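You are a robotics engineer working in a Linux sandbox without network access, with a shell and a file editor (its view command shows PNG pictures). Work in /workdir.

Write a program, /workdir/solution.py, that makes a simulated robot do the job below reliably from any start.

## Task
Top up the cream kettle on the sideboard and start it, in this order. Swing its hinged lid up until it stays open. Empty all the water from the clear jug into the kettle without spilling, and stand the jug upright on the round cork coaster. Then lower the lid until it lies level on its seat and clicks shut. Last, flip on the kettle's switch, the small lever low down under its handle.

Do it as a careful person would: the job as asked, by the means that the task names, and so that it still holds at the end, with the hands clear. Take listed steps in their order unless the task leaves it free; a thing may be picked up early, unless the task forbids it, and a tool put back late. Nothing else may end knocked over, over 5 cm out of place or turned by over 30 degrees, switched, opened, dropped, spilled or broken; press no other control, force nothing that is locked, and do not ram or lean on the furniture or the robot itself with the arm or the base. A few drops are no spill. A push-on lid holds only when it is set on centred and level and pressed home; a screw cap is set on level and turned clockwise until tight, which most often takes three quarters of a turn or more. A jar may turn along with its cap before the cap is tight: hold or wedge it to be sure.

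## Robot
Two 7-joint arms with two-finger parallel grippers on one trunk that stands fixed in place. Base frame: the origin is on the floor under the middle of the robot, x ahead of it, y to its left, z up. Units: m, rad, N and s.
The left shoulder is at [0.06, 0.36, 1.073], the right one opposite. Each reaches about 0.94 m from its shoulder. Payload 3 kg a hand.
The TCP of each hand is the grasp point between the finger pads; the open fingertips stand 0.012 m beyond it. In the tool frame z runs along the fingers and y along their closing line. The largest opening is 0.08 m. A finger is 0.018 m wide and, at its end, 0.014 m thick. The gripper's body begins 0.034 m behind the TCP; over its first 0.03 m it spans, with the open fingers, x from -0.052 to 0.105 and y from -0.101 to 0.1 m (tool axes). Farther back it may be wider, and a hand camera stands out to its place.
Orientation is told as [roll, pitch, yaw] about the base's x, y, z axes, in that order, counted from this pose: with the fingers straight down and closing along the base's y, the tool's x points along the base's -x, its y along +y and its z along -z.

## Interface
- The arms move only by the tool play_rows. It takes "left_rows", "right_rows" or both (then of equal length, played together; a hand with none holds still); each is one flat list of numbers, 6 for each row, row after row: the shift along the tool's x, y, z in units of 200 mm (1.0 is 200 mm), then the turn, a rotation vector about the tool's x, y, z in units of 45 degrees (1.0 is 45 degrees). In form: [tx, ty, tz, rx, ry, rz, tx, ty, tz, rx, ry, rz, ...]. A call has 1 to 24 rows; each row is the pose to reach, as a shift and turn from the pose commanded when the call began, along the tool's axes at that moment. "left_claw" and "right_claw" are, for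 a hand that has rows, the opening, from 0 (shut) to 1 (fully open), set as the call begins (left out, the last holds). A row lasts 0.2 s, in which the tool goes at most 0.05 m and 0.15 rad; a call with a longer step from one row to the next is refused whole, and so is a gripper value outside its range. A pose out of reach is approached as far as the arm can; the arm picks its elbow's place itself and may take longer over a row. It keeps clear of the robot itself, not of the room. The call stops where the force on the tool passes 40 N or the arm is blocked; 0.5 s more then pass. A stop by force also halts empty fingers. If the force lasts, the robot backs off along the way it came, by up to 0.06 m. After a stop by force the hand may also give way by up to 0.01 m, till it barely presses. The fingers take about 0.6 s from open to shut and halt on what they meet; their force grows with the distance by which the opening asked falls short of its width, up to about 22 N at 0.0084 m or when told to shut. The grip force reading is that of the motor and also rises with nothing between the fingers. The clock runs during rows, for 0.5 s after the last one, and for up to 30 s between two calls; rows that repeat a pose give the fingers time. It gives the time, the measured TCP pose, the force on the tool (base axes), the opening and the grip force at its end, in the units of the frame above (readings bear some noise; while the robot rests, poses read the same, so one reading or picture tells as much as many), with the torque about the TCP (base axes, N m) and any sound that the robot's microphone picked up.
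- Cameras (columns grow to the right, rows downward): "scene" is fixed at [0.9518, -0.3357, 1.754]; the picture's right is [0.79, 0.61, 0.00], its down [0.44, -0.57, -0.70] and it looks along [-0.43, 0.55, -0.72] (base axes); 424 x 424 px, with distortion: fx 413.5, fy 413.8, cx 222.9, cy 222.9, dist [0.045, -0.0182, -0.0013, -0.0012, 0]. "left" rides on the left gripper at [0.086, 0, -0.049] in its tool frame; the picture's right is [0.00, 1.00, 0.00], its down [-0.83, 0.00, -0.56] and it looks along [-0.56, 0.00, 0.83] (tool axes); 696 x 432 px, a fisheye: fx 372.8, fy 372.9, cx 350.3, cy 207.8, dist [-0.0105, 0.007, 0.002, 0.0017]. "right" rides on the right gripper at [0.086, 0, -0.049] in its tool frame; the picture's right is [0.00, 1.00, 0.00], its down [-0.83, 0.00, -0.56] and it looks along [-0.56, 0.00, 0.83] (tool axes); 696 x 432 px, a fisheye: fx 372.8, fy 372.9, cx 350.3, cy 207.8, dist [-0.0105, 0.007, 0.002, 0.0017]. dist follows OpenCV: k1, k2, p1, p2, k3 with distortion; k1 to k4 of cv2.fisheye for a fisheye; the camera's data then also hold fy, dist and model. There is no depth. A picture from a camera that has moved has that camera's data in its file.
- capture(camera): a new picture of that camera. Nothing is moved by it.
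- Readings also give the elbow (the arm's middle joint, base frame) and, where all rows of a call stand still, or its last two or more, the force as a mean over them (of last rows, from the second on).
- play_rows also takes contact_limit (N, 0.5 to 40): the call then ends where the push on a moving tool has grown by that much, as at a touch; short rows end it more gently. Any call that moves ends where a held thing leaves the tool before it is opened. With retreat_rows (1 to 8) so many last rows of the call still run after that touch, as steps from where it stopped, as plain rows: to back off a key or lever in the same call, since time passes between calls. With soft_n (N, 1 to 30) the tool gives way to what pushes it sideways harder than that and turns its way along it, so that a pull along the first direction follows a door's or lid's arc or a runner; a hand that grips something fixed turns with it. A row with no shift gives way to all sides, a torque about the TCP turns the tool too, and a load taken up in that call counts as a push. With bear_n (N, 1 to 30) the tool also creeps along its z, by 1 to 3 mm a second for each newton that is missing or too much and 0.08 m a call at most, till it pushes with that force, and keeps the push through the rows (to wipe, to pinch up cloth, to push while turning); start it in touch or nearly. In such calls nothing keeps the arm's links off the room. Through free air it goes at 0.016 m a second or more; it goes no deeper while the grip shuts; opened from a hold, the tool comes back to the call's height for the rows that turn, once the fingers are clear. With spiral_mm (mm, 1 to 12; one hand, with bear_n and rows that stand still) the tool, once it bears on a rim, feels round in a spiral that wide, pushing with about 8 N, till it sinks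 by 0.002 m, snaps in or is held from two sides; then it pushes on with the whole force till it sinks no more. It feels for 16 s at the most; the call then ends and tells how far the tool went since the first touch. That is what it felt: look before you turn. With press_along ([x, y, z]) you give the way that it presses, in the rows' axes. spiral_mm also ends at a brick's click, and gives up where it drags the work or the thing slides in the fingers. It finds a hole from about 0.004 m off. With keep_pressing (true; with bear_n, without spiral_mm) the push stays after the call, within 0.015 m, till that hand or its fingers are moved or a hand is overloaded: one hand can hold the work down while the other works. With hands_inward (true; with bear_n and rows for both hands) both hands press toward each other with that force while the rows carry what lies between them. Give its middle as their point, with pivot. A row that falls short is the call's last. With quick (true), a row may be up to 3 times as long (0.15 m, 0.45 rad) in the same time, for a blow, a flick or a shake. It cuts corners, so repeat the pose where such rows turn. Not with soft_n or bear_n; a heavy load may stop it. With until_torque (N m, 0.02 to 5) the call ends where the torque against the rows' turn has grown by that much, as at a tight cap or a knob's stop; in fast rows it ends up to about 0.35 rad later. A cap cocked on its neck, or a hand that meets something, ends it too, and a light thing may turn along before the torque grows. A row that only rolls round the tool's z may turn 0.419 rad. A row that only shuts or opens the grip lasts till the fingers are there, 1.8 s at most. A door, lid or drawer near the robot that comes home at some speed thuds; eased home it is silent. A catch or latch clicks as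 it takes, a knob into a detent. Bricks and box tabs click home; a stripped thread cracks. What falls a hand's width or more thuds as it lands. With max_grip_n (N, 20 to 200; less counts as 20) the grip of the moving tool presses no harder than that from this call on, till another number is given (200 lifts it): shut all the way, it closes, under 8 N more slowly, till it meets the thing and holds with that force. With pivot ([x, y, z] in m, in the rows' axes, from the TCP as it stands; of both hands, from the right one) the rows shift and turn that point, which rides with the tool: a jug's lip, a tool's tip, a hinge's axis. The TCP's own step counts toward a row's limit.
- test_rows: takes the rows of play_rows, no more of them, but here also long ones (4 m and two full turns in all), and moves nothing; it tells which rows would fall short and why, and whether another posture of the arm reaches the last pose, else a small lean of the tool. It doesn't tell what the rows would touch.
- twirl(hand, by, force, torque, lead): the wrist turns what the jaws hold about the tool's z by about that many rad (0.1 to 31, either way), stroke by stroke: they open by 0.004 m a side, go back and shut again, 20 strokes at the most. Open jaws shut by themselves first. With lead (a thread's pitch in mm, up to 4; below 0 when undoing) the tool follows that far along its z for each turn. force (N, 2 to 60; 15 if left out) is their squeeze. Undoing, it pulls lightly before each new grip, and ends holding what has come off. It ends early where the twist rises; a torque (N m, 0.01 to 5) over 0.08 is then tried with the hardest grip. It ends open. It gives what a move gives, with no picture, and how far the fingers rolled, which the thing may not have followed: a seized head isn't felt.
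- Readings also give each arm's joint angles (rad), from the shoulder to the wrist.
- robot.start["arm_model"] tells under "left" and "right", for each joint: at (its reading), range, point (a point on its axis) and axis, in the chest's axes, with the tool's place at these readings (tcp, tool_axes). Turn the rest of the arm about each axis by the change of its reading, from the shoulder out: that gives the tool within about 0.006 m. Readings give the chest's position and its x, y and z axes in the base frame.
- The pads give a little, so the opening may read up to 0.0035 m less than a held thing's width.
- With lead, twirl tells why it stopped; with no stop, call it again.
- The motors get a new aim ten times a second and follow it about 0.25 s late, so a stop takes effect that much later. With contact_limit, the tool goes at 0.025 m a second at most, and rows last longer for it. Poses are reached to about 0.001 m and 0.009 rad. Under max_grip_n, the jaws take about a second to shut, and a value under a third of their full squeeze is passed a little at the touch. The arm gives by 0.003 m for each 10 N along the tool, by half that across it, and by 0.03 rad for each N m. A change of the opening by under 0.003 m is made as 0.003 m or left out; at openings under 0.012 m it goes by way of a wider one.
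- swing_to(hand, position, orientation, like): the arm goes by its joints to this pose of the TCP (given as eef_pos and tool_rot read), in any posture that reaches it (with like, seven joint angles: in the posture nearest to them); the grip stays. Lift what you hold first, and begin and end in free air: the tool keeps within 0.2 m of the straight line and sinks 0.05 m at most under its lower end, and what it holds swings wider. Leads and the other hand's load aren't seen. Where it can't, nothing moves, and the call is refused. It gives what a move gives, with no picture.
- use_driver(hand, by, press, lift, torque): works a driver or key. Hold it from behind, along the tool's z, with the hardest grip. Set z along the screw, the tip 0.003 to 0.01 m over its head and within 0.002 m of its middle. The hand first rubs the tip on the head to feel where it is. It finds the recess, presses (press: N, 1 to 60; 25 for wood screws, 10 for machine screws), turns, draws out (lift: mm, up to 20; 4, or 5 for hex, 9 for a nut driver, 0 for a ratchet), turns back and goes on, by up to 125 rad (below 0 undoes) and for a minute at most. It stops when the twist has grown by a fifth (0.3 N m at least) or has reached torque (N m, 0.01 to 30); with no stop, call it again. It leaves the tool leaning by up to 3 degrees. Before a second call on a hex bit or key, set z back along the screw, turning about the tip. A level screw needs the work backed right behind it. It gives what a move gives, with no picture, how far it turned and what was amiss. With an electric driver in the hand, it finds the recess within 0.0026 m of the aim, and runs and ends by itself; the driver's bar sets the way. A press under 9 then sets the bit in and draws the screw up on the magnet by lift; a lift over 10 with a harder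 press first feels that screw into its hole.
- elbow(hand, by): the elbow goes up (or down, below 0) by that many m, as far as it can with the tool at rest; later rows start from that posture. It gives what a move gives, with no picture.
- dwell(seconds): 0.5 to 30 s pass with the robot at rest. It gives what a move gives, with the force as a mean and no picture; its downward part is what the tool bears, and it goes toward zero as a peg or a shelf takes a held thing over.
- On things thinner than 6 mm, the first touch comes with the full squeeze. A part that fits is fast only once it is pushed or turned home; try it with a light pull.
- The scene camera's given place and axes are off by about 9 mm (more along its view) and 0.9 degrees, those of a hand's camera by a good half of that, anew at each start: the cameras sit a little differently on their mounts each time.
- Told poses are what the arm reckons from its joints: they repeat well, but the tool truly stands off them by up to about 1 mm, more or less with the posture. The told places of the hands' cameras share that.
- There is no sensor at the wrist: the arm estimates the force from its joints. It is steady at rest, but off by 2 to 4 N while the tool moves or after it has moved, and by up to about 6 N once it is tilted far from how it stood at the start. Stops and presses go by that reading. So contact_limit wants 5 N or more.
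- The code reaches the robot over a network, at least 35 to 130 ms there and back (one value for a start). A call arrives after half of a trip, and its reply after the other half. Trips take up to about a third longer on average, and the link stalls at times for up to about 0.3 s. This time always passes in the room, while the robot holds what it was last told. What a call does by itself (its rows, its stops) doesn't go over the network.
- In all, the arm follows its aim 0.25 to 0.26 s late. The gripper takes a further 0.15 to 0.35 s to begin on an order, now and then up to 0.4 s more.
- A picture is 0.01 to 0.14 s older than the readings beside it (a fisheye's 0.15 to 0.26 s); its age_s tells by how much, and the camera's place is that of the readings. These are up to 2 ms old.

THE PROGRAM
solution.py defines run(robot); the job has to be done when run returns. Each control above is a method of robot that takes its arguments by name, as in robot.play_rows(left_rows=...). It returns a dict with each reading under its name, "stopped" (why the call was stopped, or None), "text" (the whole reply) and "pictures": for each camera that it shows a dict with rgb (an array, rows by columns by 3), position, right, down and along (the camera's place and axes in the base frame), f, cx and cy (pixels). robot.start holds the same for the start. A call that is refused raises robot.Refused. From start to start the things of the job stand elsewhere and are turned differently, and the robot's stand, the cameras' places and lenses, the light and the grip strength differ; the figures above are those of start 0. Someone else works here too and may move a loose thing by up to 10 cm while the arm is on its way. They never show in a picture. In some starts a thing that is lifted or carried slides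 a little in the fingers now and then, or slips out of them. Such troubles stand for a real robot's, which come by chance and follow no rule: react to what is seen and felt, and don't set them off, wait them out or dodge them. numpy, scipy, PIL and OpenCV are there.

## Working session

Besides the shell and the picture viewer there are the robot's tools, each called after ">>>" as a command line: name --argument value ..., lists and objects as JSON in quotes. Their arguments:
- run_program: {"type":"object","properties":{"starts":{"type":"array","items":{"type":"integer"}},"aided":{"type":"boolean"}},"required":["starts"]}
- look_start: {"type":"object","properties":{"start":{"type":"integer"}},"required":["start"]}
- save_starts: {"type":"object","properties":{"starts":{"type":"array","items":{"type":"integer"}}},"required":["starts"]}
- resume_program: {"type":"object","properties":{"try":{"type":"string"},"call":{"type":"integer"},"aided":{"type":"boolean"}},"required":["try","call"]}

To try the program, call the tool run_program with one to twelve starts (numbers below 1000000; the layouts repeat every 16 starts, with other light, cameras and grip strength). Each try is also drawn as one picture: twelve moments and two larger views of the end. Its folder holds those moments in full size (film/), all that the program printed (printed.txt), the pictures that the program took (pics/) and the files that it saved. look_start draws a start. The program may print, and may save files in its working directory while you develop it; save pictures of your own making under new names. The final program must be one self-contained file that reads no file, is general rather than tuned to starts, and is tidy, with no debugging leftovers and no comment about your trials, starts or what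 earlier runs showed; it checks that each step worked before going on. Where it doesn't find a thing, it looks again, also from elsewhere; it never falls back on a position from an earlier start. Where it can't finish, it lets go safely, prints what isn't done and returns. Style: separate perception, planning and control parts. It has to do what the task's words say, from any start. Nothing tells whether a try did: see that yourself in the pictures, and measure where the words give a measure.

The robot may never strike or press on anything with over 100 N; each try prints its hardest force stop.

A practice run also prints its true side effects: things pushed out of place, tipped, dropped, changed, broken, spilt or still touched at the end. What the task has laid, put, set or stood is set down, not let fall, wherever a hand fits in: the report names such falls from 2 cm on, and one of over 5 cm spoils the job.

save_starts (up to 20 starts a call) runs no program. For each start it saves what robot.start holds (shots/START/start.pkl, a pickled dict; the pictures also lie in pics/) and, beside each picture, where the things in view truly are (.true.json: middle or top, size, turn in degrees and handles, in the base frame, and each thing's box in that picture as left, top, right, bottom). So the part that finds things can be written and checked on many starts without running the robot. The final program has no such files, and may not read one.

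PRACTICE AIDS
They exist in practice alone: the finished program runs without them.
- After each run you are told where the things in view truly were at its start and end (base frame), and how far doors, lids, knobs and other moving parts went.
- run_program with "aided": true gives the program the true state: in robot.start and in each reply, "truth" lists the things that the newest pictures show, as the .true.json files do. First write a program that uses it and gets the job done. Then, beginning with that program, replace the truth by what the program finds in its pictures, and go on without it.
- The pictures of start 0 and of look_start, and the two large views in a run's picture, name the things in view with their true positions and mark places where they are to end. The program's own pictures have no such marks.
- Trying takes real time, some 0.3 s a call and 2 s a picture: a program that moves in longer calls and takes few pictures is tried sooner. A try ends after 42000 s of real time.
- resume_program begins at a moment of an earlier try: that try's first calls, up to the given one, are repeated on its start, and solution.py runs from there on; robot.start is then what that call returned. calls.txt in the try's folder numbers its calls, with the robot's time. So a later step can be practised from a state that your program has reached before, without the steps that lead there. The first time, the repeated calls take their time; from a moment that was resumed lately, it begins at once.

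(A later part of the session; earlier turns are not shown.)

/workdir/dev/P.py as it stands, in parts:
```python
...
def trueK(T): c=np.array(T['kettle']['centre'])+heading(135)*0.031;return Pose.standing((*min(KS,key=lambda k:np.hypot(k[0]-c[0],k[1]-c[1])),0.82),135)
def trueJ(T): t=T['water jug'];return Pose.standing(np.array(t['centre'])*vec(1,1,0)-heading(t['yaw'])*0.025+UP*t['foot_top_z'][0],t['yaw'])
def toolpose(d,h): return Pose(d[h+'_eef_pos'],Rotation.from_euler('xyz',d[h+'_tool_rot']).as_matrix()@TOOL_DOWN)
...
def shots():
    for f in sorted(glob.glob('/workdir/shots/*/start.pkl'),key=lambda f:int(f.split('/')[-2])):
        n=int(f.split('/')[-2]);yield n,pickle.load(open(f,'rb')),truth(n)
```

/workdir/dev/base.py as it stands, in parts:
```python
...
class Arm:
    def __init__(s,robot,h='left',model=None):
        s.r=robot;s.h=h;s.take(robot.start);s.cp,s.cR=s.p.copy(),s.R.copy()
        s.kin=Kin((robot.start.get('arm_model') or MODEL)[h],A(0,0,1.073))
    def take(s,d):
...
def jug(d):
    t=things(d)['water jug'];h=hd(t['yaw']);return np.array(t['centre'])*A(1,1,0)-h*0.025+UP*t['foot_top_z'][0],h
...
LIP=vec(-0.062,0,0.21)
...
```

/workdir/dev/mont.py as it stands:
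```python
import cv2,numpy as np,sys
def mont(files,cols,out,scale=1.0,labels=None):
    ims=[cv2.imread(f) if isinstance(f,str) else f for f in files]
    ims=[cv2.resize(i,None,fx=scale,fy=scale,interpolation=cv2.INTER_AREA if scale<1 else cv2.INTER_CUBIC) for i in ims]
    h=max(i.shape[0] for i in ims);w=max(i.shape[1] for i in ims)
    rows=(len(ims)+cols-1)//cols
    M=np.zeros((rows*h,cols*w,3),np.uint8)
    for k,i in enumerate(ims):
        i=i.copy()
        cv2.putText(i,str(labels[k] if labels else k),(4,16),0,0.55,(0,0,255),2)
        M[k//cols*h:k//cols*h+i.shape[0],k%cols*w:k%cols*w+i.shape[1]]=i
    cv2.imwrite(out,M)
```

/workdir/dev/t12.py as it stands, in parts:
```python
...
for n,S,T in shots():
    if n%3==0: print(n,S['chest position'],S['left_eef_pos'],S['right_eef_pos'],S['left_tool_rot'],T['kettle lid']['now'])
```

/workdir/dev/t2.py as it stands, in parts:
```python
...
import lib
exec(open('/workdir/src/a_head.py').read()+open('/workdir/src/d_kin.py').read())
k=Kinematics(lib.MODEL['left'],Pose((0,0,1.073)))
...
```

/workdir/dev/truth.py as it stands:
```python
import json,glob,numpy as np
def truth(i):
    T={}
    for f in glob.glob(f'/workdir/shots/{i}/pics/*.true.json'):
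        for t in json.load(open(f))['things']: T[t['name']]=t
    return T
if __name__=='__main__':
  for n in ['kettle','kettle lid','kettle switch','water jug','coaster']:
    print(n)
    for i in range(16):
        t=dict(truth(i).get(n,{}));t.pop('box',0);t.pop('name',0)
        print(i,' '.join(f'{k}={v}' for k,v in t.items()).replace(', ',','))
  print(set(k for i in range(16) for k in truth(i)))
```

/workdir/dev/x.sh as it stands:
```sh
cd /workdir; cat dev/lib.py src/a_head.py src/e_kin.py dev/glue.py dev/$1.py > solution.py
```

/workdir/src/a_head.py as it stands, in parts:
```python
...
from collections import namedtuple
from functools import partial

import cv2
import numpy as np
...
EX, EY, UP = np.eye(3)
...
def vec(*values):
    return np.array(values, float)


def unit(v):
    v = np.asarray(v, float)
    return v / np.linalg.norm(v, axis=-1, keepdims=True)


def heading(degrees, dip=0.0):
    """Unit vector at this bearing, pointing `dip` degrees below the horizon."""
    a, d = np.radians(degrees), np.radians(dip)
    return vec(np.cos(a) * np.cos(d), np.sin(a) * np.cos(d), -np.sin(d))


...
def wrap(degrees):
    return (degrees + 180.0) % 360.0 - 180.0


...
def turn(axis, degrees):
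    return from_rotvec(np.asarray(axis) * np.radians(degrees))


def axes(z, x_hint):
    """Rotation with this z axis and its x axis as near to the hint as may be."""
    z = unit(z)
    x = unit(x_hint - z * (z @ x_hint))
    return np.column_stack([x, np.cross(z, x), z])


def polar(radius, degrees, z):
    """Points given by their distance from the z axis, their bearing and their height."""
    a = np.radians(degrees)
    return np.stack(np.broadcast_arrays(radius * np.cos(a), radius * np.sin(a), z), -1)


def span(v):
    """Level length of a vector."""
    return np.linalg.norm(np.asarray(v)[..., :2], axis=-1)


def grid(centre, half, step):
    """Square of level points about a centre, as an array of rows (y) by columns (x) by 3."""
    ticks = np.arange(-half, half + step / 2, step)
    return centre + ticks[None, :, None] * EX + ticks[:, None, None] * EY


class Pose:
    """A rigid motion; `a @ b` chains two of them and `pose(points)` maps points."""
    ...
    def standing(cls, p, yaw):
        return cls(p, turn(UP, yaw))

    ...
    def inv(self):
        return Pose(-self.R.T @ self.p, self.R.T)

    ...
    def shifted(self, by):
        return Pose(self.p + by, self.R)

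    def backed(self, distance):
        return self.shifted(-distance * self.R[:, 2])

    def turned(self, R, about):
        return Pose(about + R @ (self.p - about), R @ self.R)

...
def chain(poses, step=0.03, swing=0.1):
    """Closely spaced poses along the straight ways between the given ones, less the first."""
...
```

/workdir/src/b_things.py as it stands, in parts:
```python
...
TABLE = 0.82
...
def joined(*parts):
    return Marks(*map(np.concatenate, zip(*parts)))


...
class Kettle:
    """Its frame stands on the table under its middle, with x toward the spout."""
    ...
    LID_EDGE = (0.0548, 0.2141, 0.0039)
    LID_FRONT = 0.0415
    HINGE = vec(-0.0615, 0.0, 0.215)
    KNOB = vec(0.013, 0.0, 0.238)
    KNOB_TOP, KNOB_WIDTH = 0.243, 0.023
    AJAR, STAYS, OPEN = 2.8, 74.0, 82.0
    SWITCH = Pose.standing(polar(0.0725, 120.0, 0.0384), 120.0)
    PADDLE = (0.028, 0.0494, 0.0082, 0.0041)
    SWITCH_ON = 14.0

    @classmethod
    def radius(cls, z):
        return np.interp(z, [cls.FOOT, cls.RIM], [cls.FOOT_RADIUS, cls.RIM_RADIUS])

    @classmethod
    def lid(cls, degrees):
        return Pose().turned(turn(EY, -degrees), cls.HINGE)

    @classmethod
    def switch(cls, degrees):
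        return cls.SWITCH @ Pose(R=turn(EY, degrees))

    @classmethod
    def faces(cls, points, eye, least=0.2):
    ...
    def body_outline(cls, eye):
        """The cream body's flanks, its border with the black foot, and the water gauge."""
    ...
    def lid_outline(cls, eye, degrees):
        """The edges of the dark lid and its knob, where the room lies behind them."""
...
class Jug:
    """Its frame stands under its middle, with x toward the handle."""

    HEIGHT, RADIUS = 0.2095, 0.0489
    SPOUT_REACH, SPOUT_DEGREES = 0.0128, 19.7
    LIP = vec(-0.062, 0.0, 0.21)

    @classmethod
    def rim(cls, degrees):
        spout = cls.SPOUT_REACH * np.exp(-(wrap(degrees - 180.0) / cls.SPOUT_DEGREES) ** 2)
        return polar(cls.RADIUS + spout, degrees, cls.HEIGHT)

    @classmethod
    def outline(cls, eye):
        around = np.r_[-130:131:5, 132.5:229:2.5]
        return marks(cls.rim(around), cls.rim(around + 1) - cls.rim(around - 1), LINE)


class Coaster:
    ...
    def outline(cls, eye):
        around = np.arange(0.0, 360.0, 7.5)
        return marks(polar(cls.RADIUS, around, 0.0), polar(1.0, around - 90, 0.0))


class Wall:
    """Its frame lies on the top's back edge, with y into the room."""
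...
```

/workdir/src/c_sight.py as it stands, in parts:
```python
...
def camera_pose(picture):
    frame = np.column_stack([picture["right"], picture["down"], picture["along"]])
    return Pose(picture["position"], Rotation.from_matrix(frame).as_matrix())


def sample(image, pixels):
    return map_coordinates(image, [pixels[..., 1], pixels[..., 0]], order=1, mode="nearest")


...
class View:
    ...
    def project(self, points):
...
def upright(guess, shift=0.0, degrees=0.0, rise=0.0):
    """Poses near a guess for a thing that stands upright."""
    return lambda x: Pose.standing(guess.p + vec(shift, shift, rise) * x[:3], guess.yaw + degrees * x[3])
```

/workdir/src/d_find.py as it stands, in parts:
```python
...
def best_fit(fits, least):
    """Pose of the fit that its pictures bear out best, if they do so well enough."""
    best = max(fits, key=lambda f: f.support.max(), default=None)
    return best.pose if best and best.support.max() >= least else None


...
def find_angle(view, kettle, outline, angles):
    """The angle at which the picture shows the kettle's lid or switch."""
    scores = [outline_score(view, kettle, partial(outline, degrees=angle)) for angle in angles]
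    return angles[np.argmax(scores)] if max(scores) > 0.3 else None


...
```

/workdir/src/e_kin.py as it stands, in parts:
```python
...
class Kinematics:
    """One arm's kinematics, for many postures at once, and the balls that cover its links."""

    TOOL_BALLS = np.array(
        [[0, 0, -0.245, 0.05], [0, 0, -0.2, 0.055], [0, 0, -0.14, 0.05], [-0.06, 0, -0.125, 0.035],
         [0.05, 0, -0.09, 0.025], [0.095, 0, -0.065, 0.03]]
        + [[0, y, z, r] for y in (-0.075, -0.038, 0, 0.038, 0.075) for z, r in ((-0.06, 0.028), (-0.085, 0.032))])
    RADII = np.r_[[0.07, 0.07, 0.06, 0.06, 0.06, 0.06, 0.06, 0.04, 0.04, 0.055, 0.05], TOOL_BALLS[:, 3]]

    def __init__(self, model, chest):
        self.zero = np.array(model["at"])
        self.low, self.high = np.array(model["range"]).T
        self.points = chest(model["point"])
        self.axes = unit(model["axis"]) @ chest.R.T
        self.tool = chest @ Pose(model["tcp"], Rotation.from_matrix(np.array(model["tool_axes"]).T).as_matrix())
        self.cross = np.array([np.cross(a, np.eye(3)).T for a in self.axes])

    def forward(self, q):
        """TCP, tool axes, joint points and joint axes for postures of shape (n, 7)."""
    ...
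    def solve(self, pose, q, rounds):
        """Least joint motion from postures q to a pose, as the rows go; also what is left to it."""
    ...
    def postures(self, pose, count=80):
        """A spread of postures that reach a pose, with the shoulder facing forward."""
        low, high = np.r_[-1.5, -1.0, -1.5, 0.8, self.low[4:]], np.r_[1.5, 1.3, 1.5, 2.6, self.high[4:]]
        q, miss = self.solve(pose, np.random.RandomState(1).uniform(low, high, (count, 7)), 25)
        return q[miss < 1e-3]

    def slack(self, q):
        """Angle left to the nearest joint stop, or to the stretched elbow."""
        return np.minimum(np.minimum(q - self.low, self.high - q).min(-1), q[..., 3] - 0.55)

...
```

```bash
cd /workdir && python3 - <<'EOF'
def sub(f,a,b):
    s=open(f).read();assert a in s,a;open(f,'w').write(s.replace(a,b))
f='src/e_kin.py'
s=open(f).read();i=s.index("    TOOL_BALLS = ");j=s.index("    def __init__")
s=s[:i]+'''    LINK_RADII = [0.07, 0.07, 0.06, 0.06, 0.06, 0.06, 0.06, 0.04, 0.04, 0.055, 0.05]
    WRIST_BALLS = [[0, 0, -0.245, 0.05], [0, 0, -0.2, 0.052], [0, 0, -0.14, 0.046], [-0.06, 0, -0.125, 0.033]]
    HAND_BALLS = ([[0.05, 0, -0.09, 0.025], [0.095, 0, -0.065, 0.028], [0, 0.032, -0.01, 0.022], [0, -0.032, -0.01, 0.022]]
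                  + [[0, y, z, r] for y in (-0.075, -0.038, 0, 0.038, 0.075) for z, r in ((-0.06, 0.027), (-0.085, 0.031))])
    TOOL_BALLS = np.array(WRIST_BALLS + HAND_BALLS)
    RADII = np.r_[LINK_RADII, TOOL_BALLS[:, 3]]

'''+s[j:]
s=s.replace("q[..., 3] - 0.55","q[..., 3] - 0.47")
s+='''class Room:
    """What has been seen of the sideboard, and how far points lie from the things on it."""

    CLUTTER = TABLE + 0.21

    def __init__(self):
        self.wall = self.kettle = self.jug = self.coaster = None
        self.lid = 0.0

    @staticmethod
    def from_corner(a, b):
        return np.where(np.minimum(a, b) > 0, np.hypot(a, b), np.maximum(a, b))

    @classmethod
    def from_posts(cls, points, pose, posts):
        """Distance from upright cylinders, each given by its place along x, its radius and its top."""
        if pose is None:
            return np.full(points.shape[:-1], np.inf)
        local = pose.inv(points)
        return np.min([cls.from_corner(span(local - x * EX) - radius, local[..., 2] - top)
                       for x, radius, top in posts], 0)

    def from_wall(self, points):
        if self.wall is None:
            return np.full(points.shape[:-1], np.inf)
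        _, y, z = np.moveaxis(self.wall.inv(points), -1, 0)
        return np.minimum(y - 0.005, self.from_corner(y - Wall.SILL_DEPTH, Wall.SILL_HEIGHT - z))

    def from_kettle(self, points):
        return self.from_posts(points, self.kettle, Kettle.POSTS + [Kettle.LID_POST] * int(self.lid > 10))

    def from_jug(self, points):
        return self.from_posts(points, self.jug, Jug.POSTS)

    def around_jug(self, poses):
        """Least gap between the jug at these poses and the wall or the kettle."""
        x, radii, _ = np.array(Jug.POSTS).T
        points = np.array([pose(x[:, None] * EX + 0.1 * UP) for pose in poses])
        return np.min(np.minimum(self.from_wall(points), self.from_kettle(points)) - radii)


class Planner:
    """Chooses the postures of one arm. `other` stands for the balls of the other arm."""

    def __init__(self, kinematics, room):
        self.kin, self.room = kinematics, room
        self.column = Pose(kinematics.points[0])

    def clearance(self, q, other, touching=None, floor=TABLE):
        """Least gap around the arm in each posture; the hand may be at the thing named by `touching`."""
        balls, room, hand = self.kin.balls(q), self.room, len(self.kin.HAND_BALLS)
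        between = np.sqrt(np.maximum((balls ** 2).sum(-1)[..., None] + (other ** 2).sum(-1) - 2 * balls @ other.T, 0))
        gaps = {"floor": balls[..., 2] - floor, "wall": room.from_wall(balls),
                "kettle": room.from_kettle(balls), "jug": room.from_jug(balls),
                "other": (between - self.kin.RADII).min(-1) - 0.02,
                "column": room.from_posts(balls, self.column, [(0.0, 0.11, 0.1)])}
        gaps["column"][:, :6] = np.inf
        if touching:
            gaps[touching][:, -hand:] = np.inf
        return (np.min(list(gaps.values()), 0) - self.kin.RADII).min(1)

    def posture(self, poses, now, other, touching=None):
        """The best posture from which rows can follow the poses, and its merit: 1 is ample, 0 just enough."""
        first = q = self.kin.postures(poses[0])
        merit = np.ones(len(q))
        for pose in [poses[0]] + chain(poses, 0.04, 0.15):
            if len(q):
                q, miss = self.kin.solve(pose, q, 6)
                merit = np.min([merit, self.kin.slack(q) / 0.3, self.clearance(q, other, touching) / 0.025], 0)
                fine = (miss < 1e-3) & (merit > 0)
                first, q, merit = first[fine], q[fine], merit[fine]
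        if not len(q):
            return None, 0.0
        best = np.argmax(merit - 0.04 * np.abs(first - now).sum(1))
        return first[best], merit[best]

    def choose(self, strokes, now, other, touching=None):
        """The first stroke that can be made with ease, or else the best one, with its posture."""
        best = (None, None, 0.0)
        for stroke in strokes:
            q, merit = self.posture(stroke.poses(), now, other, touching)
            if merit > best[2]:
                best = (stroke, q, merit)
            if merit > 0.8:
                break
        return best[:2]

    def routes(self, now, goal, other):
        """Lists of postures that lead to the goal through free air, the best first."""
        random = np.random.RandomState(2)
        vias = (now + goal) / 2 + random.normal(size=(120, 7)) * random.uniform(0, 0.7, (120, 1))
        vias[:, 1] -= random.uniform(0, 0.6, 120)
        vias = np.vstack([(now + goal) / 2, np.clip(vias, self.kin.low + 0.2, self.kin.high - 0.2)])
        vias = vias[vias[:, 3] >= min(0.8, vias[0, 3])]
        t = np.linspace(0, 1, 15)[:, None, None]
        ways = np.concatenate([now + t * (vias - now), vias + t * (goal - vias)])
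        gaps = self.clearance(ways.reshape(-1, 7), other, floor=Room.CLUTTER).reshape(ways.shape[:2])
        ramp = 0.01 * np.arange(len(gaps))[:, None]
        wanted = np.minimum(0.04, np.minimum(gaps[0] + ramp, gaps[-1] + ramp[::-1]))
        length = np.abs(vias - now).sum(1) + np.abs(goal - vias).sum(1)
        cost = length + 60 * (wanted - gaps).max(0) + 0.6 * (np.arange(len(vias)) > 0)
        free = gaps.min(0) > min(0.012, gaps[0, 0] - 0.002, gaps[-1, 0] - 0.002)
        return [[vias[k], goal] if k else [goal] for k in np.argsort(cost) if free[k]]

    def strays(self, a, b):
        """Whether the tool leaves the straight line by more than one swing allows."""
        t = np.linspace(0, 1, 12)[:, None]
        p = self.kin.forward(a + t * (b - a))[0]
        off_line = np.linalg.norm(p - p[0] - t * (p[-1] - p[0]), axis=1).max()
        return off_line > 0.15 or p[:, 2].min() < min(p[0, 2], p[-1, 2]) - 0.035


'''
open(f,'w').write(s)
f='src/b_things.py'
sub(f,'''    SWITCH_ON = 14.0
''','''    SWITCH_ON = 14.0
    POSTS, LID_POST = [(0.0, 0.087, 0.22), (0.0, 0.04, 0.245), (-0.11, 0.03, 0.21)], (-0.06, 0.06, 0.325)
''')
sub(f,'''    LIP = vec(-0.062, 0.0, 0.21)
''','''    LIP = vec(-0.062, 0.0, 0.21)
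    POSTS = [(0.0, 0.06, 0.21), (0.085, 0.028, 0.19)]
''')
sub(f,'''    @classmethod
    def switch_outline''','''    @classmethod
    def outline(cls, eye, degrees):
        return joined(cls.body_outline(eye), cls.lid_outline(eye, degrees))

    @classmethod
    def switch_outline''')
sub(f,"polar(1.0, around - 90, 0.0))\n\nclass","polar(1.0, around - 90, 0.0))\n\n\nclass") if "0.0))\n\nclass" in open(f).read() else 0
open('src/d_find.py','a').write('''

def knob_patch(view, kettle, degrees):
    """The picture about the place where the knob would be at this angle of the lid, normalised."""
    pixel = view.project(kettle(Kettle.lid(degrees)(Kettle.KNOB)))
    patch = sample(view.grey, pixel + grid(np.zeros(3), 14, 1)[..., :2]).ravel()
    return unit(patch - patch.mean() + 1e-9)


def find_lid(view, kettle, shut_knob):
    """The lid's angle: by its outline when raised, and by its knob's shift when nearly shut."""
    angles = np.arange(-2.0, 12.0, 0.2)
    likeness = [knob_patch(view, kettle, angle) @ shut_knob for angle in angles]
    angle = find_angle(view, kettle, Kettle.lid_outline, np.arange(0.0, 90.0, 0.5))
    if max(likeness) > 0.8 and (angle is None or angle < 15):
        return angles[np.argmax(likeness)]
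    return angle if angle is not None and angle >= 10 else None


''')
EOF
cat > src/f_strokes.py <<'EOF'
# ======================================================================================
# Planning: the strokes of the job. Each function yields strokes in the order of preference.
# ======================================================================================

class Stroke(namedtuple("Stroke", "approach entry work leave grip", defaults=([], [], lambda pose: [], None))):
    """Tool poses: from free air to just short of a thing, up to it, and with it.

    `leave` makes the way back to free air from wherever the work ended.
    `grip` is the tool's pose in the frame of the thing that it holds.
    """

    def poses(self):
        poses = self.approach + self.entry + self.work[::3] + self.work[-1:]
        return poses + self.leave(poses[-1])


def way_out(back, aside, away):
    """Back along the fingers and a little aside, and then away."""
    return lambda pose: [pose.backed(back).shifted(aside), pose.backed(back).shifted(aside + away)]


def looks(camera, eye, target, up):
    """Tool poses that aim its camera from near an eye point at a target."""
    for farther in (0.0, 0.06):
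        for roll in (0, 90, -90, 45, -45, 180):
            along = unit(target - eye)
            frame = axes(along, np.cross(along, up)) @ turn(UP, roll)
            yield Stroke([Pose(eye + farther * UP, frame) @ camera.inv])


def knob_grip(lid, side, dip, depth, rise):
    """The fingers on the knob, coming from `side` degrees off the spout and `dip` degrees above the lid."""
    R = axes(heading(180 + side, dip), UP)
    return Kettle.lid(lid) @ Pose(Kettle.KNOB + rise * R[:, 0], R).backed(depth)


def unlatch_strokes(kettle):
    """Lift the knob out of the catch while the heel of the hand steadies the light kettle at its spout."""
    def grip(lid, dip):
        return kettle @ knob_grip(lid, 0, dip - lid, 0.002, 0.002)

    first = grip(0, 30)
    work = [grip(0, 28), grip(0, 26)] + [grip(4.5 * t, 24 - 6.5 * t) for t in np.linspace(0, 1, 12)]
    yield Stroke([first.backed(0.06).shifted(0.1 * UP), first.shifted(0.04 * UP)], [first], work,
                 way_out(0.0, 0.05 * UP, kettle.R @ vec(0.05, 0, 0.07)))


def raise_strokes(kettle, lid):
    """Swing the lid up by its knob; the knob turns in the fingers as far as the arm's reach asks."""
    for top, side, last_dip in ((80, 50, -3), (78, 50, -7), (76.5, 50, -8), (76.5, 40, -8), (76.5, 60, -8)):
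        if lid < 30:
            grips = [kettle @ knob_grip(angle, side, np.interp(angle, [3, top], [16, last_dip]), 0.0065, 0.0045)
                     for angle in np.linspace(lid, top, 25)]
            yield Stroke([grips[0].backed(0.06).shifted(0.1 * UP), grips[0].shifted(0.04 * UP)], grips[:1], grips[1:],
                         way_out(0.07, 0.0, kettle.R @ vec(0.15, 0.03, 0.01)))


def lower_strokes(kettle):
    """Tip the lid forward between the open fingers, and ease it down on the lower one."""
    for side in (1, -1):
        def cradle(lid, radius, width, dip=50):
            lower_tip = Kettle.lid(lid)(vec(Kettle.HINGE[0] + radius, 0, Kettle.RIM))
            along = heading(180, dip)
            return kettle @ Pose(lower_tip + heading(180, dip - 90) * width / 2, axes(along, side * EY)).backed(0.012)

        first = cradle(77, 0.075, LID_STRADDLE)
        tip = [cradle(a, np.interp(a, [50, 60, 77], [0.09, 0.082, 0.075]), LID_STRADDLE) for a in np.linspace(75, 50, 12)]
        ease = [cradle(a, np.interp(a, [7, 14], [0.101, 0.092]), LID_CRADLE, np.interp(a, [14, 37], [45, 50]))
                for a in np.linspace(37, 7, 16)]
        yield Stroke([first.backed(0.12), first.backed(0.06)], [first] + tip, ease,
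                     way_out(0.06, kettle.R @ vec(0.02, 0, 0), 0.07 * UP))


def poke(kettle, point, toward, dip, depth, leave):
    """A push straight down on a point of the kettle with the lower corner of the shut fingers."""
    R = axes(heading(toward, dip), UP)
    touch = kettle @ Pose(point - R @ vec(-0.009, 0, 0.012), R)
    return Stroke(leave(touch)[::-1], [touch.shifted(0.012 * UP), touch.shifted(0.003 * UP)],
                  [touch.shifted(-z * UP) for z in np.arange(0.003, depth, 0.0025)], leave)


def latch_strokes(kettle):
    for toward in (208, 235, 180):
        yield poke(kettle, vec(Kettle.KNOB[0] + 0.002, 0, Kettle.KNOB_TOP), toward, 55, 0.026,
                   way_out(0.0, 0.04 * UP, kettle.R @ vec(0.08, 0, 0.08)))


def switch_strokes(kettle):
    for toward, dip in ((255, 40), (245, 35), (270, 40), (290, 35)):
        yield poke(kettle, Kettle.SWITCH(vec(0.0415, 0, 0.0036)), toward, dip, 0.022,
                   way_out(0.06, 0.03 * UP, kettle.R @ vec(0.07, 0.04, 0.23)))


def jug_way(room, start, goal, free_spot):
    """Poses of the upright jug from one place to another; it turns on the way where there is room."""
    short = wrap(goal.yaw - start.yaw)
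    ways = []
    for spot in [start.p + t * (goal.p - start.p) for t in np.linspace(0, 1, 5)] + [free_spot]:
        for swing in (short, short - np.copysign(360, short)):
            way = [start] + [Pose.standing(spot, start.yaw + t * swing) for t in np.linspace(0, 1, 4)] + [goal]
            gap = min(room.around_jug(chain(way, 0.03, 0.3)), 0.03)
            if gap > min(0.008, room.around_jug([start]) - 0.002) and abs(swing) < 250:
                ways.append((abs(swing) / 90 * (0.1 + span(spot - free_spot)) - 20 * gap, swing, way))
    ways.sort(key=lambda item: item[0])
    return [next(way for _, s, way in ways if s == swing) for swing in dict.fromkeys(s for _, s, _ in ways)]


def carry_strokes(room, goal, free_spot):
    """Carry the upright jug by its rim, just clear of the top. Its foot swings toward the fingers."""
    height = max(room.jug.p[2], goal.p[2]) + 0.025
    for side in (90, 120, 60):
        for way in jug_way(room, room.jug, goal, free_spot):
            for where, facing in ((side, -90), (-side, 90), (side, 90), (-side, -90)):
                grip = Pose(polar(0.0475, where, 0.187), axes(-UP, heading(where + facing)))
                take = room.jug @ grip
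                work = [(pose @ grip).shifted((height - pose.p[2]) * UP) for pose in way]
                work[-1] = work[-1].shifted(-0.011 * heading(goal.yaw + where))
                yield Stroke([take.shifted(0.15 * UP), take.shifted(RIM_HOVER * UP)], [take],
                             work[:1] + chain(work, 0.015, 0.08), way_out(RIM_HOVER, 0.0, 0.07 * UP), grip)


def pour_pose(kettle, held, tilt, yaw):
    """The tool's pose that holds the jug at this tilt, with its lip toward the kettle's mouth."""
    R = turn(UP, yaw) @ turn(EY, -tilt)
    out = np.interp(tilt, [23, 45, 62, 90, 114], [0.09, 0.042, 0.026, 0.027, 0.024])
    height = np.interp(tilt, [23, 45, 70, 90, 114], [0.30, 0.29, 0.255, 0.242, 0.24])
    return kettle @ Pose(polar(out, yaw, height) - R @ Jug.LIP, R) @ held


def hanging_grip(tilt):
    """The tool's pose in the frame of the jug that hangs by its handle: it sags most when upright."""
    swing = turn(UP, -13) @ turn(EX, 4) @ turn(EY, -np.interp(tilt, [23, 49, 65, 110], [21, 9, 4, 3]))
    return Pose().turned(swing, HANDLE_GRIP.p).inv @ HANDLE_GRIP


def pour_strokes(kettle, jug):
    """Take the jug by its handle, with one finger through the loop, and tip it over the kettle."""
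    take = jug @ HANDLE_GRIP
    look = take.backed(0.09).shifted(0.07 * UP)
    for yaw in (-12, 0, -24):
        tipping = [pour_pose(kettle, hanging_grip(tilt), tilt, yaw) for tilt in np.arange(23, POURED + 3, 3)]
        yield Stroke([look.shifted(0.17 * UP), look], [take.backed(0.045), take], [take.shifted(0.08 * UP)] * 3 + tipping,
                     way_out(0.08, 0.0, 0.24 * UP), HANDLE_GRIP)


def pouring_stands(room):
    """Free places before the spout from which the jug can be taken up to pour, the best first."""
    for x, y in ((0.25, -0.04), (0.25, -0.08), (0.22, 0.0), (0.29, -0.08), (0.22, -0.11), (0.25, 0.04),
                 (0.3, 0.0), (0.22, 0.08), (0.33, -0.1), (0.2, -0.14)):
        stand = room.kettle @ Pose.standing(vec(x, y, 0), 8)
        if span(stand.p - room.coaster.p) > 0.125 and room.around_jug([stand]) > 0.03:
            yield stand


EOF
python3 - <<'EOF'
f='/workdir/src/f_strokes.py'
s=open(f).read()
s=s.replace('''class Stroke(''','''HANDLE_GRIP = Pose((0.103, 0, 0.12), turn(EY, 10) @ turn(UP, -13) @ turn(EX, 8) @ axes(-EY, UP)).backed(0.002)
LID_STRADDLE, LID_CRADLE, LOOP_WIDTH, PINCH_WIDTH = 0.033, 0.072, 0.0336, 0.04
RIM_HOVER = 0.08
POURED = 114.0


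class Stroke(''',1)
open(f,'w').write(s)
EOF
cd dev; sed -i 's/\[a-e\]_/[a-g]_/' P.py; cat > t13.py <<'EOF'
from P import *
for n,S,T in shots():
    if n>15: break
    t0=time.time();K=trueK(T);room=Room();room.kettle=K;room.jug=trueJ(T);room.wall=K@Pose((0,-.248,0));room.coaster=Pose(np.array(T['coaster']['centre'])+UP*.003)
    ch=Pose(S['chest position']);L,R=[Planner(Kinematics(S['arm_model'][h],ch),room) for h in('left','right')]
    ql,qr=np.array(S['left_joint angles']),np.array(S['right_joint angles']);cam=toolpose(S,'left').inv@camera_pose(S['pictures']['left']);o=[]
    def step(tag,P,strokes,q,other,touch=None):
        strokes=list(strokes);s,q1=P.choose(strokes,q,other,touch)
        if s is None: o.append(tag+' NONE');return q
        m=P.posture(s.poses(),q,other,touch)[1];r=P.routes(q,q1,other)
        o.append(f"{tag} {[x is s for x in strokes].index(True)}/{m:.1f}/{len(r[0]) if r else 'NOROUTE'}")
        for p in chain(s.poses(),.04,.15): q1=P.kin.solve(p,q1[None],6)[0][0]
        return q1
    B=lambda P,q:P.kin.balls(q[None])[0]
    ql=step('l1',L,looks(cam,K(vec(.19,.11,.46)),K(.14*UP),UP),ql,B(R,qr))
    qr=step('park',R,looks(cam,K(vec(-.15,.34,.38)),K(vec(.08,0,.2)),UP),qr,B(L,ql));O=B(R,qr)
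    ql=step('l2',L,looks(cam,K(vec(.1,.25,.38)),K(.11*UP),UP),ql,O)
    ql=step('l3',L,looks(cam,K(vec(.2,-.04,.46)),K(.14*UP),-K.R[:,1]),ql,O)
    ql=step('pry',L,unlatch_strokes(K),ql,O,'kettle');ql=step('up',L,raise_strokes(K,2.8),ql,O,'kettle');room.lid=82
    st=next(pouring_stands(room));ql=step('stage',L,carry_strokes(room,st,st.p),ql,O,'jug');room.jug=st
    ql=step('pour',L,pour_strokes(K,st),ql,O,'jug');g=Pose.standing(room.coaster.p,225)
    ql=step('coast',L,carry_strokes(room,g,st.p),ql,O,'jug');room.jug=g
    ql=step('low',L,lower_strokes(K),ql,O,'kettle');room.lid=3
    ql=step('latch',L,latch_strokes(K),ql,O,'kettle')
    qr=step('park2',R,looks(cam,K(vec(-.3,.4,.4)),K(vec(0,0,.12)),UP),qr,B(L,ql));O=B(R,qr)
    ql=step('sw',L,switch_strokes(K),ql,O,'kettle')
    print(n,' '.join(o),round(time.time()-t0))
EOF
python3 t13.py
```

```text
0 l1 0/1.0/2 park 0/1.0/1 l2 0/1.0/1 l3 0/1.0/2 pry 0/1.0/1 up 2/1.0/2 stage 9/0.6/2 pour 0/0.3/1 coast 0/1.0/1 low 0/1.0/1 latch 0/1.0/2 park2 0/1.0/2 sw 0/0.8/1 3
1 l1 0/1.0/2 park 0/1.0/1 l2 0/1.0/1 l3 0/1.0/2 pry 0/0.1/1 up 2/1.0/1 stage 0/1.0/1 pour 0/0.3/1 coast 0/1.0/1 low 0/1.0/1 latch 0/1.0/2 park2 0/1.0/2 sw 0/0.8/1 3
2 l1 0/1.0/2 park 0/1.0/1 l2 0/1.0/2 l3 0/1.0/2 pry 0/1.0/1 up 0/1.0/1 stage 1/0.7/1 pour 0/0.6/2 coast 0/1.0/1 low 0/1.0/1 latch 0/1.0/2 park2 0/1.0/2 sw 0/0.8/1 4
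3 l1 0/1.0/2 park 0/1.0/1 l2 0/1.0/2 l3 0/1.0/2 pry 0/1.0/1 up 0/1.0/1 stage 0/1.0/1 pour 0/0.6/1 coast 0/1.0/1 low 0/1.0/1 latch 0/1.0/2 park2 0/1.0/2 sw 0/0.8/1 3
4 l1 0/1.0/2 park 0/1.0/1 l2 0/1.0/2 l3 0/1.0/2 pry NONE up 0/1.0/1 stage 0/1.0/1 pour 0/0.6/1 coast 0/1.0/1 low 0/1.0/1 latch 0/1.0/2 park2 0/1.0/2 sw 0/0.8/1 3
5 l1 0/1.0/1 park 0/1.0/1 l2 0/1.0/1 l3 0/1.0/2 pry 0/1.0/1 up 2/1.0/2 stage 0/1.0/1 pour 0/0.3/1 coast 0/1.0/1 low 0/1.0/1 latch 0/1.0/2 park2 0/1.0/2 sw 0/0.8/1 3
6 l1 0/1.0/1 park 0/1.0/1 l2 0/1.0/2 l3 0/1.0/2 pry 0/1.0/1 up 0/1.0/1 stage 10/0.4/2 pour 0/0.6/1 coast 0/1.0/1 low 0/1.0/1 latch 0/1.0/2 park2 0/1.0/2 sw 0/0.8/1 3
7 l1 0/1.0/2 park 0/1.0/1 l2 0/1.0/2 l3 0/1.0/2 pry 0/0.5/1 up 0/1.0/1 stage 0/1.0/2 pour 0/0.6/1 coast 0/1.0/1 low 0/1.0/1 latch 0/1.0/2 park2 0/1.0/2 sw 0/0.8/1 3
8 l1 0/1.0/1 park 0/1.0/1 l2 0/1.0/2 l3 0/1.0/2 pry 0/1.0/1 up 0/1.0/1 stage 0/1.0/1 pour 0/0.5/1 coast 0/1.0/1 low 0/1.0/1 latch 0/1.0/2 park2 0/1.0/2 sw 0/0.8/1 3
9 l1 0/1.0/2 park 0/1.0/1 l2 0/1.0/2 l3 0/1.0/2 pry 0/1.0/1 up 0/1.0/1 stage 0/1.0/1 pour 0/0.6/1 coast NONE low 0/1.0/1 latch 0/1.0/2 park2 0/1.0/2 sw 0/0.8/1 3
10 l1 0/1.0/2 park 0/1.0/1 l2 0/1.0/1 l3 0/1.0/2 pry 0/1.0/1 up 2/1.0/2 stage 1/0.4/2 pour 0/0.3/1 coast 0/1.0/1 low 0/1.0/1 latch 0/1.0/2 park2 0/1.0/2 sw 0/0.8/1 3
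11 l1 0/1.0/1 park 0/1.0/1 l2 0/1.0/2 l3 0/1.0/2 pry 0/0.8/1 up 0/1.0/1 stage 0/1.0/1 pour 0/0.6/1 coast 0/1.0/1 low 0/1.0/1 latch 0/1.0/2 park2 0/1.0/2 sw 0/0.8/1 3
12 l1 0/1.0/1 park 0/1.0/1 l2 0/1.0/2 l3 0/1.0/2 pry 0/1.0/1 up 0/1.0/1 stage 4/0.4/2 pour 0/0.6/1 coast 0/1.0/1 low 0/1.0/1 latch 0/1.0/2 park2 0/1.0/2 sw 0/0.8/1 3
13 l1 0/1.0/2 park 0/1.0/1 l2 0/1.0/1 l3 0/1.0/2 pry 0/0.9/1 up 2/0.9/1 stage 0/1.0/1 pour 0/0.3/1 coast 0/1.0/1 low 0/1.0/1 latch 0/1.0/2 park2 0/1.0/2 sw 0/0.8/1 3
14 l1 0/1.0/1 park 0/1.0/1 l2 0/1.0/1 l3 0/1.0/2 pry 0/1.0/1 up 2/1.0/2 stage 0/1.0/1 pour 0/0.3/1 coast NONE low 0/1.0/1 latch 0/1.0/2 park2 0/1.0/2 sw 0/0.8/1 3
15 l1 0/1.0/2 park 0/1.0/1 l2 0/1.0/2 l3 0/1.0/2 pry NONE up 0/1.0/1 stage 0/1.0/1 pour 0/0.5/1 coast 0/1.0/1 low 0/1.0/1 latch 0/1.0/2 park2 0/1.0/2 sw 0/0.8/1 2
```

```bash
cd /workdir && python3 - <<'EOF'
f='/workdir/src/f_strokes.py'
s=open(f).read()
i=s.index("def carry_strokes");j=s.index("def pour_pose")
s=s[:i]+'''def carry_strokes(room, goals, free_spot):
    """Carry the upright jug by its rim, just clear of the top. Its foot swings toward the fingers.

    Near the wall the hand leans toward the room.
    """
    inward = room.wall.R[:, 1]
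    ways = [way for goal in goals for way in jug_ways(room, room.jug, goal, free_spot)]
    for (side, lean), way in product(((90, 0), (90, 14), (60, 14), (120, 14)), ways):
        height = max(way[0].p[2], way[-1].p[2]) + CARRY_HEIGHT
        for where, facing in ((side, -90), (-side, 90), (side, 90), (-side, -90)):
            tangent = heading(where + facing)
            leaning = np.radians(lean) * np.sign(min(way, key=lambda pose: pose.p @ inward).R @ tangent @ inward)
            grip = Pose(polar(0.0475, where, 0.187), axes(-UP - leaning * tangent, tangent))
            take = room.jug @ grip
            work = [(pose @ grip).shifted((height - pose.p[2]) * UP) for pose in way]
            work[-1] = work[-1].shifted(-0.01 * heading(way[-1].yaw + where))
            leave = way_out(0.0, RIM_HOVER * UP + lean / 700 * inward, 0.07 * UP + 0.05 * inward)
            yield Stroke(leave(take)[::-1], [take.shifted(0.045 * UP), take], work, leave, grip)


'''+s[j:]
s=s.replace("def jug_way(","def jug_ways(").replace("RIM_HOVER = 0.08","RIM_HOVER, CARRY_HEIGHT = 0.08, 0.025")
s=s.replace("self.work[::3] + self.work[-1:]","self.work").replace("[take.shifted(0.08 * UP)] * 3","[take.shifted(0.08 * UP)]").replace("np.arange(23, POURED + 3, 3)","np.linspace(23, POURED, 12)")
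open(f,'w').write(s)
f='/workdir/src/a_head.py'
s=open(f).read().replace("from functools import partial\n","from functools import partial\nfrom itertools import product\n");open(f,'w').write(s)
EOF
cd dev; sed -i 's/carry_strokes(room,st,st.p)/carry_strokes(room,[st],st.p)/; s/carry_strokes(room,g,st.p)/carry_strokes(room,[g,Pose.standing(g.p,275)],st.p)/' t13.py; python3 t13.py | grep -o "^[0-9]* \|stage [^ ]*\|coast [^ ]*" | tr '\n' ' '; cat > t14.py <<'EOF'
from P import *
for n,S,T in shots():
    if n not in(0,2,8): continue
    K=trueK(T);room=Room();room.kettle=K;room.wall=K@Pose((0,-.248,0))
    ch=Pose(S['chest position']);L,R=[Planner(Kinematics(S['arm_model'][h],ch),room) for h in('left','right')]
    ql,qr=np.array(S['left_joint angles']),np.array(S['right_joint angles']);cam=toolpose(S,'left').inv@camera_pose(S['pictures']['left'])
    O=R.kin.balls(R.choose(looks(cam,K(vec(-.15,.34,.38)),K(vec(.08,0,.2)),UP),qr,L.kin.balls(ql[None])[0])[1][None])[0]
    print()
    for y in (-.12,-.08,-.04,0,.04,.08):
        o=[]
        for x in (.2,.23,.26,.29):
            room.jug=st=K@Pose.standing(vec(x,y,0),8);room.lid=0
            a=L.posture(next(unlatch_strokes(K)).poses(),ql,O,'kettle')[1];room.lid=82
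            s=next(pour_strokes(K,st));q,m=L.posture(s.poses(),ql,O,'jug');w=''
            if q is not None:
                Q=[q]
                for p in chain(s.poses(),.04,.15): Q.append(L.kin.solve(p,Q[-1][None],6)[0][0])
                Q=np.array(Q);sl=L.kin.slack(Q);c=L.clearance(Q,O,'jug');w=f's{sl.min():.2f}@{sl.argmin()} c{c.min()*1e3:.0f}@{c.argmin()}/{len(Q)}'
            o.append(f'pry {a:.1f} pour {m:.1f} {w:22s}')
        print(n,f'{y:5.2f}',' | '.join(o))
EOF
python3 t14.py
```

```text
0  stage 9/1.0/1 coast 0/1.0/1 1  stage 0/1.0/1 coast 0/1.0/1 2  stage 9/1.0/1 coast 0/1.0/1 3  stage 0/1.0/1 coast 0/1.0/1 4  stage 0/1.0/2 coast 0/1.0/1 5  stage 0/1.0/1 coast 0/1.0/1 6  stage 4/0.8/1 coast 0/1.0/1 7  stage 0/1.0/2 coast 0/1.0/1 8  stage 0/1.0/1 coast 0/1.0/1 9  stage 0/1.0/1 coast 17/0.7/1 10  stage 9/1.0/1 coast 0/1.0/1 11  stage 0/1.0/1 coast 0/1.0/1 12  stage 12/1.0/1 coast 0/1.0/1 13  stage 0/1.0/1 coast 0/1.0/1 14  stage 0/1.0/1 coast 17/0.9/1 15  stage 0/1.0/1 coast 0/1.0/1 
0 -0.12 pry 1.0 pour 0.4 s0.13@40 c41@10/41     | pry 1.0 pour 0.4 s0.13@40 c41@10/41     | pry 1.0 pour 0.4 s0.13@41 c41@10/42     | pry 1.0 pour 0.4 s0.13@41 c41@10/42    
0 -0.08 pry 0.2 pour 0.4 s0.13@40 c41@10/41     | pry 0.9 pour 0.4 s0.13@40 c41@10/41     | pry 1.0 pour 0.4 s0.13@41 c41@10/42     | pry 1.0 pour 0.4 s0.13@41 c41@10/42    
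0 -0.04 pry 0.0 pour 0.4 s0.13@40 c41@10/41     | pry 0.0 pour 0.4 s0.13@40 c35@15/41     | pry 1.0 pour 0.4 s0.13@41 c24@16/42     | pry 1.0 pour 0.4 s0.13@41 c19@16/42    
0  0.00 pry 0.0 pour 0.4 s0.13@40 c14@15/41     | pry 0.0 pour 0.2 s0.13@41 c4@16/42      | pry 0.8 pour 0.0                        | pry 1.0 pour 0.0                       
0  0.04 pry 0.0 pour 0.0                        | pry 0.0 pour 0.0                        | pry 1.0 pour 0.0                        | pry 1.0 pour 0.0                       
0  0.08 pry 0.2 pour 0.0                        | pry 0.9 pour 0.0                        | pry 1.0 pour 0.0                        | pry 1.0 pour 0.0                       

2 -0.12 pry 1.0 pour 0.7 s0.21@40 c41@10/41     | pry 1.0 pour 0.7 s0.21@40 c41@10/41     | pry 1.0 pour 0.7 s0.21@41 c41@10/42     | pry 1.0 pour 0.7 s0.21@41 c41@10/42    
2 -0.08 pry 0.2 pour 0.7 s0.21@40 c41@10/41     | pry 0.9 pour 0.7 s0.21@40 c41@10/41     | pry 1.0 pour 0.7 s0.21@41 c41@10/42     | pry 1.0 pour 0.7 s0.21@41 c31@4/42     
2 -0.04 pry 0.0 pour 0.7 s0.21@40 c41@10/41     | pry 0.0 pour 0.7 s0.21@40 c35@4/41      | pry 1.0 pour 0.7 s0.21@41 c19@2/42      | pry 1.0 pour 0.6 s0.18@41 c19@5/42     
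2  0.00 pry 0.0 pour 0.6 s0.21@40 c14@15/41     | pry 0.0 pour 0.2 s0.21@41 c4@16/42      | pry 0.8 pour 0.0                        | pry 1.0 pour 0.0                       
2  0.04 pry 0.0 pour 0.0                        | pry 0.0 pour 0.0                        | pry 1.0 pour 0.0                        | pry 1.0 pour 0.0                       
2  0.08 pry 0.2 pour 0.0                        | pry 0.9 pour 0.0                        | pry 1.0 pour 0.0                        | pry 1.0 pour 0.0                       

8 -0.12 pry 1.0 pour 0.6 s0.18@40 c41@10/41     | pry 1.0 pour 0.6 s0.18@40 c41@10/41     | pry 1.0 pour 0.6 s0.18@41 c41@10/42     | pry 1.0 pour 0.6 s0.18@41 c41@10/42    
8 -0.08 pry 0.2 pour 0.6 s0.18@40 c41@10/41     | pry 0.9 pour 0.6 s0.18@40 c41@10/41     | pry 1.0 pour 0.6 s0.18@41 c41@10/42     | pry 1.0 pour 0.6 s0.18@41 c41@10/42    
8 -0.04 pry 0.0 pour 0.6 s0.18@40 c41@10/41     | pry 0.0 pour 0.6 s0.18@40 c35@15/41     | pry 1.0 pour 0.6 s0.18@41 c24@16/42     | pry 1.0 pour 0.6 s0.18@41 c19@16/42    
8  0.00 pry 0.0 pour 0.6 s0.18@40 c14@15/41     | pry 0.0 pour 0.2 s0.18@41 c4@16/42      | pry 0.8 pour 0.0                        | pry 1.0 pour 0.0                       
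8  0.04 pry 0.0 pour 0.0                        | pry 0.0 pour 0.0                        | pry 1.0 pour 0.0                        | pry 1.0 pour 0.0                       
8  0.08 pry 0.2 pour 0.0                        | pry 0.9 pour 0.0                        | pry 1.0 pour 0.0                        | pry 1.0 pour 0.0                       
```

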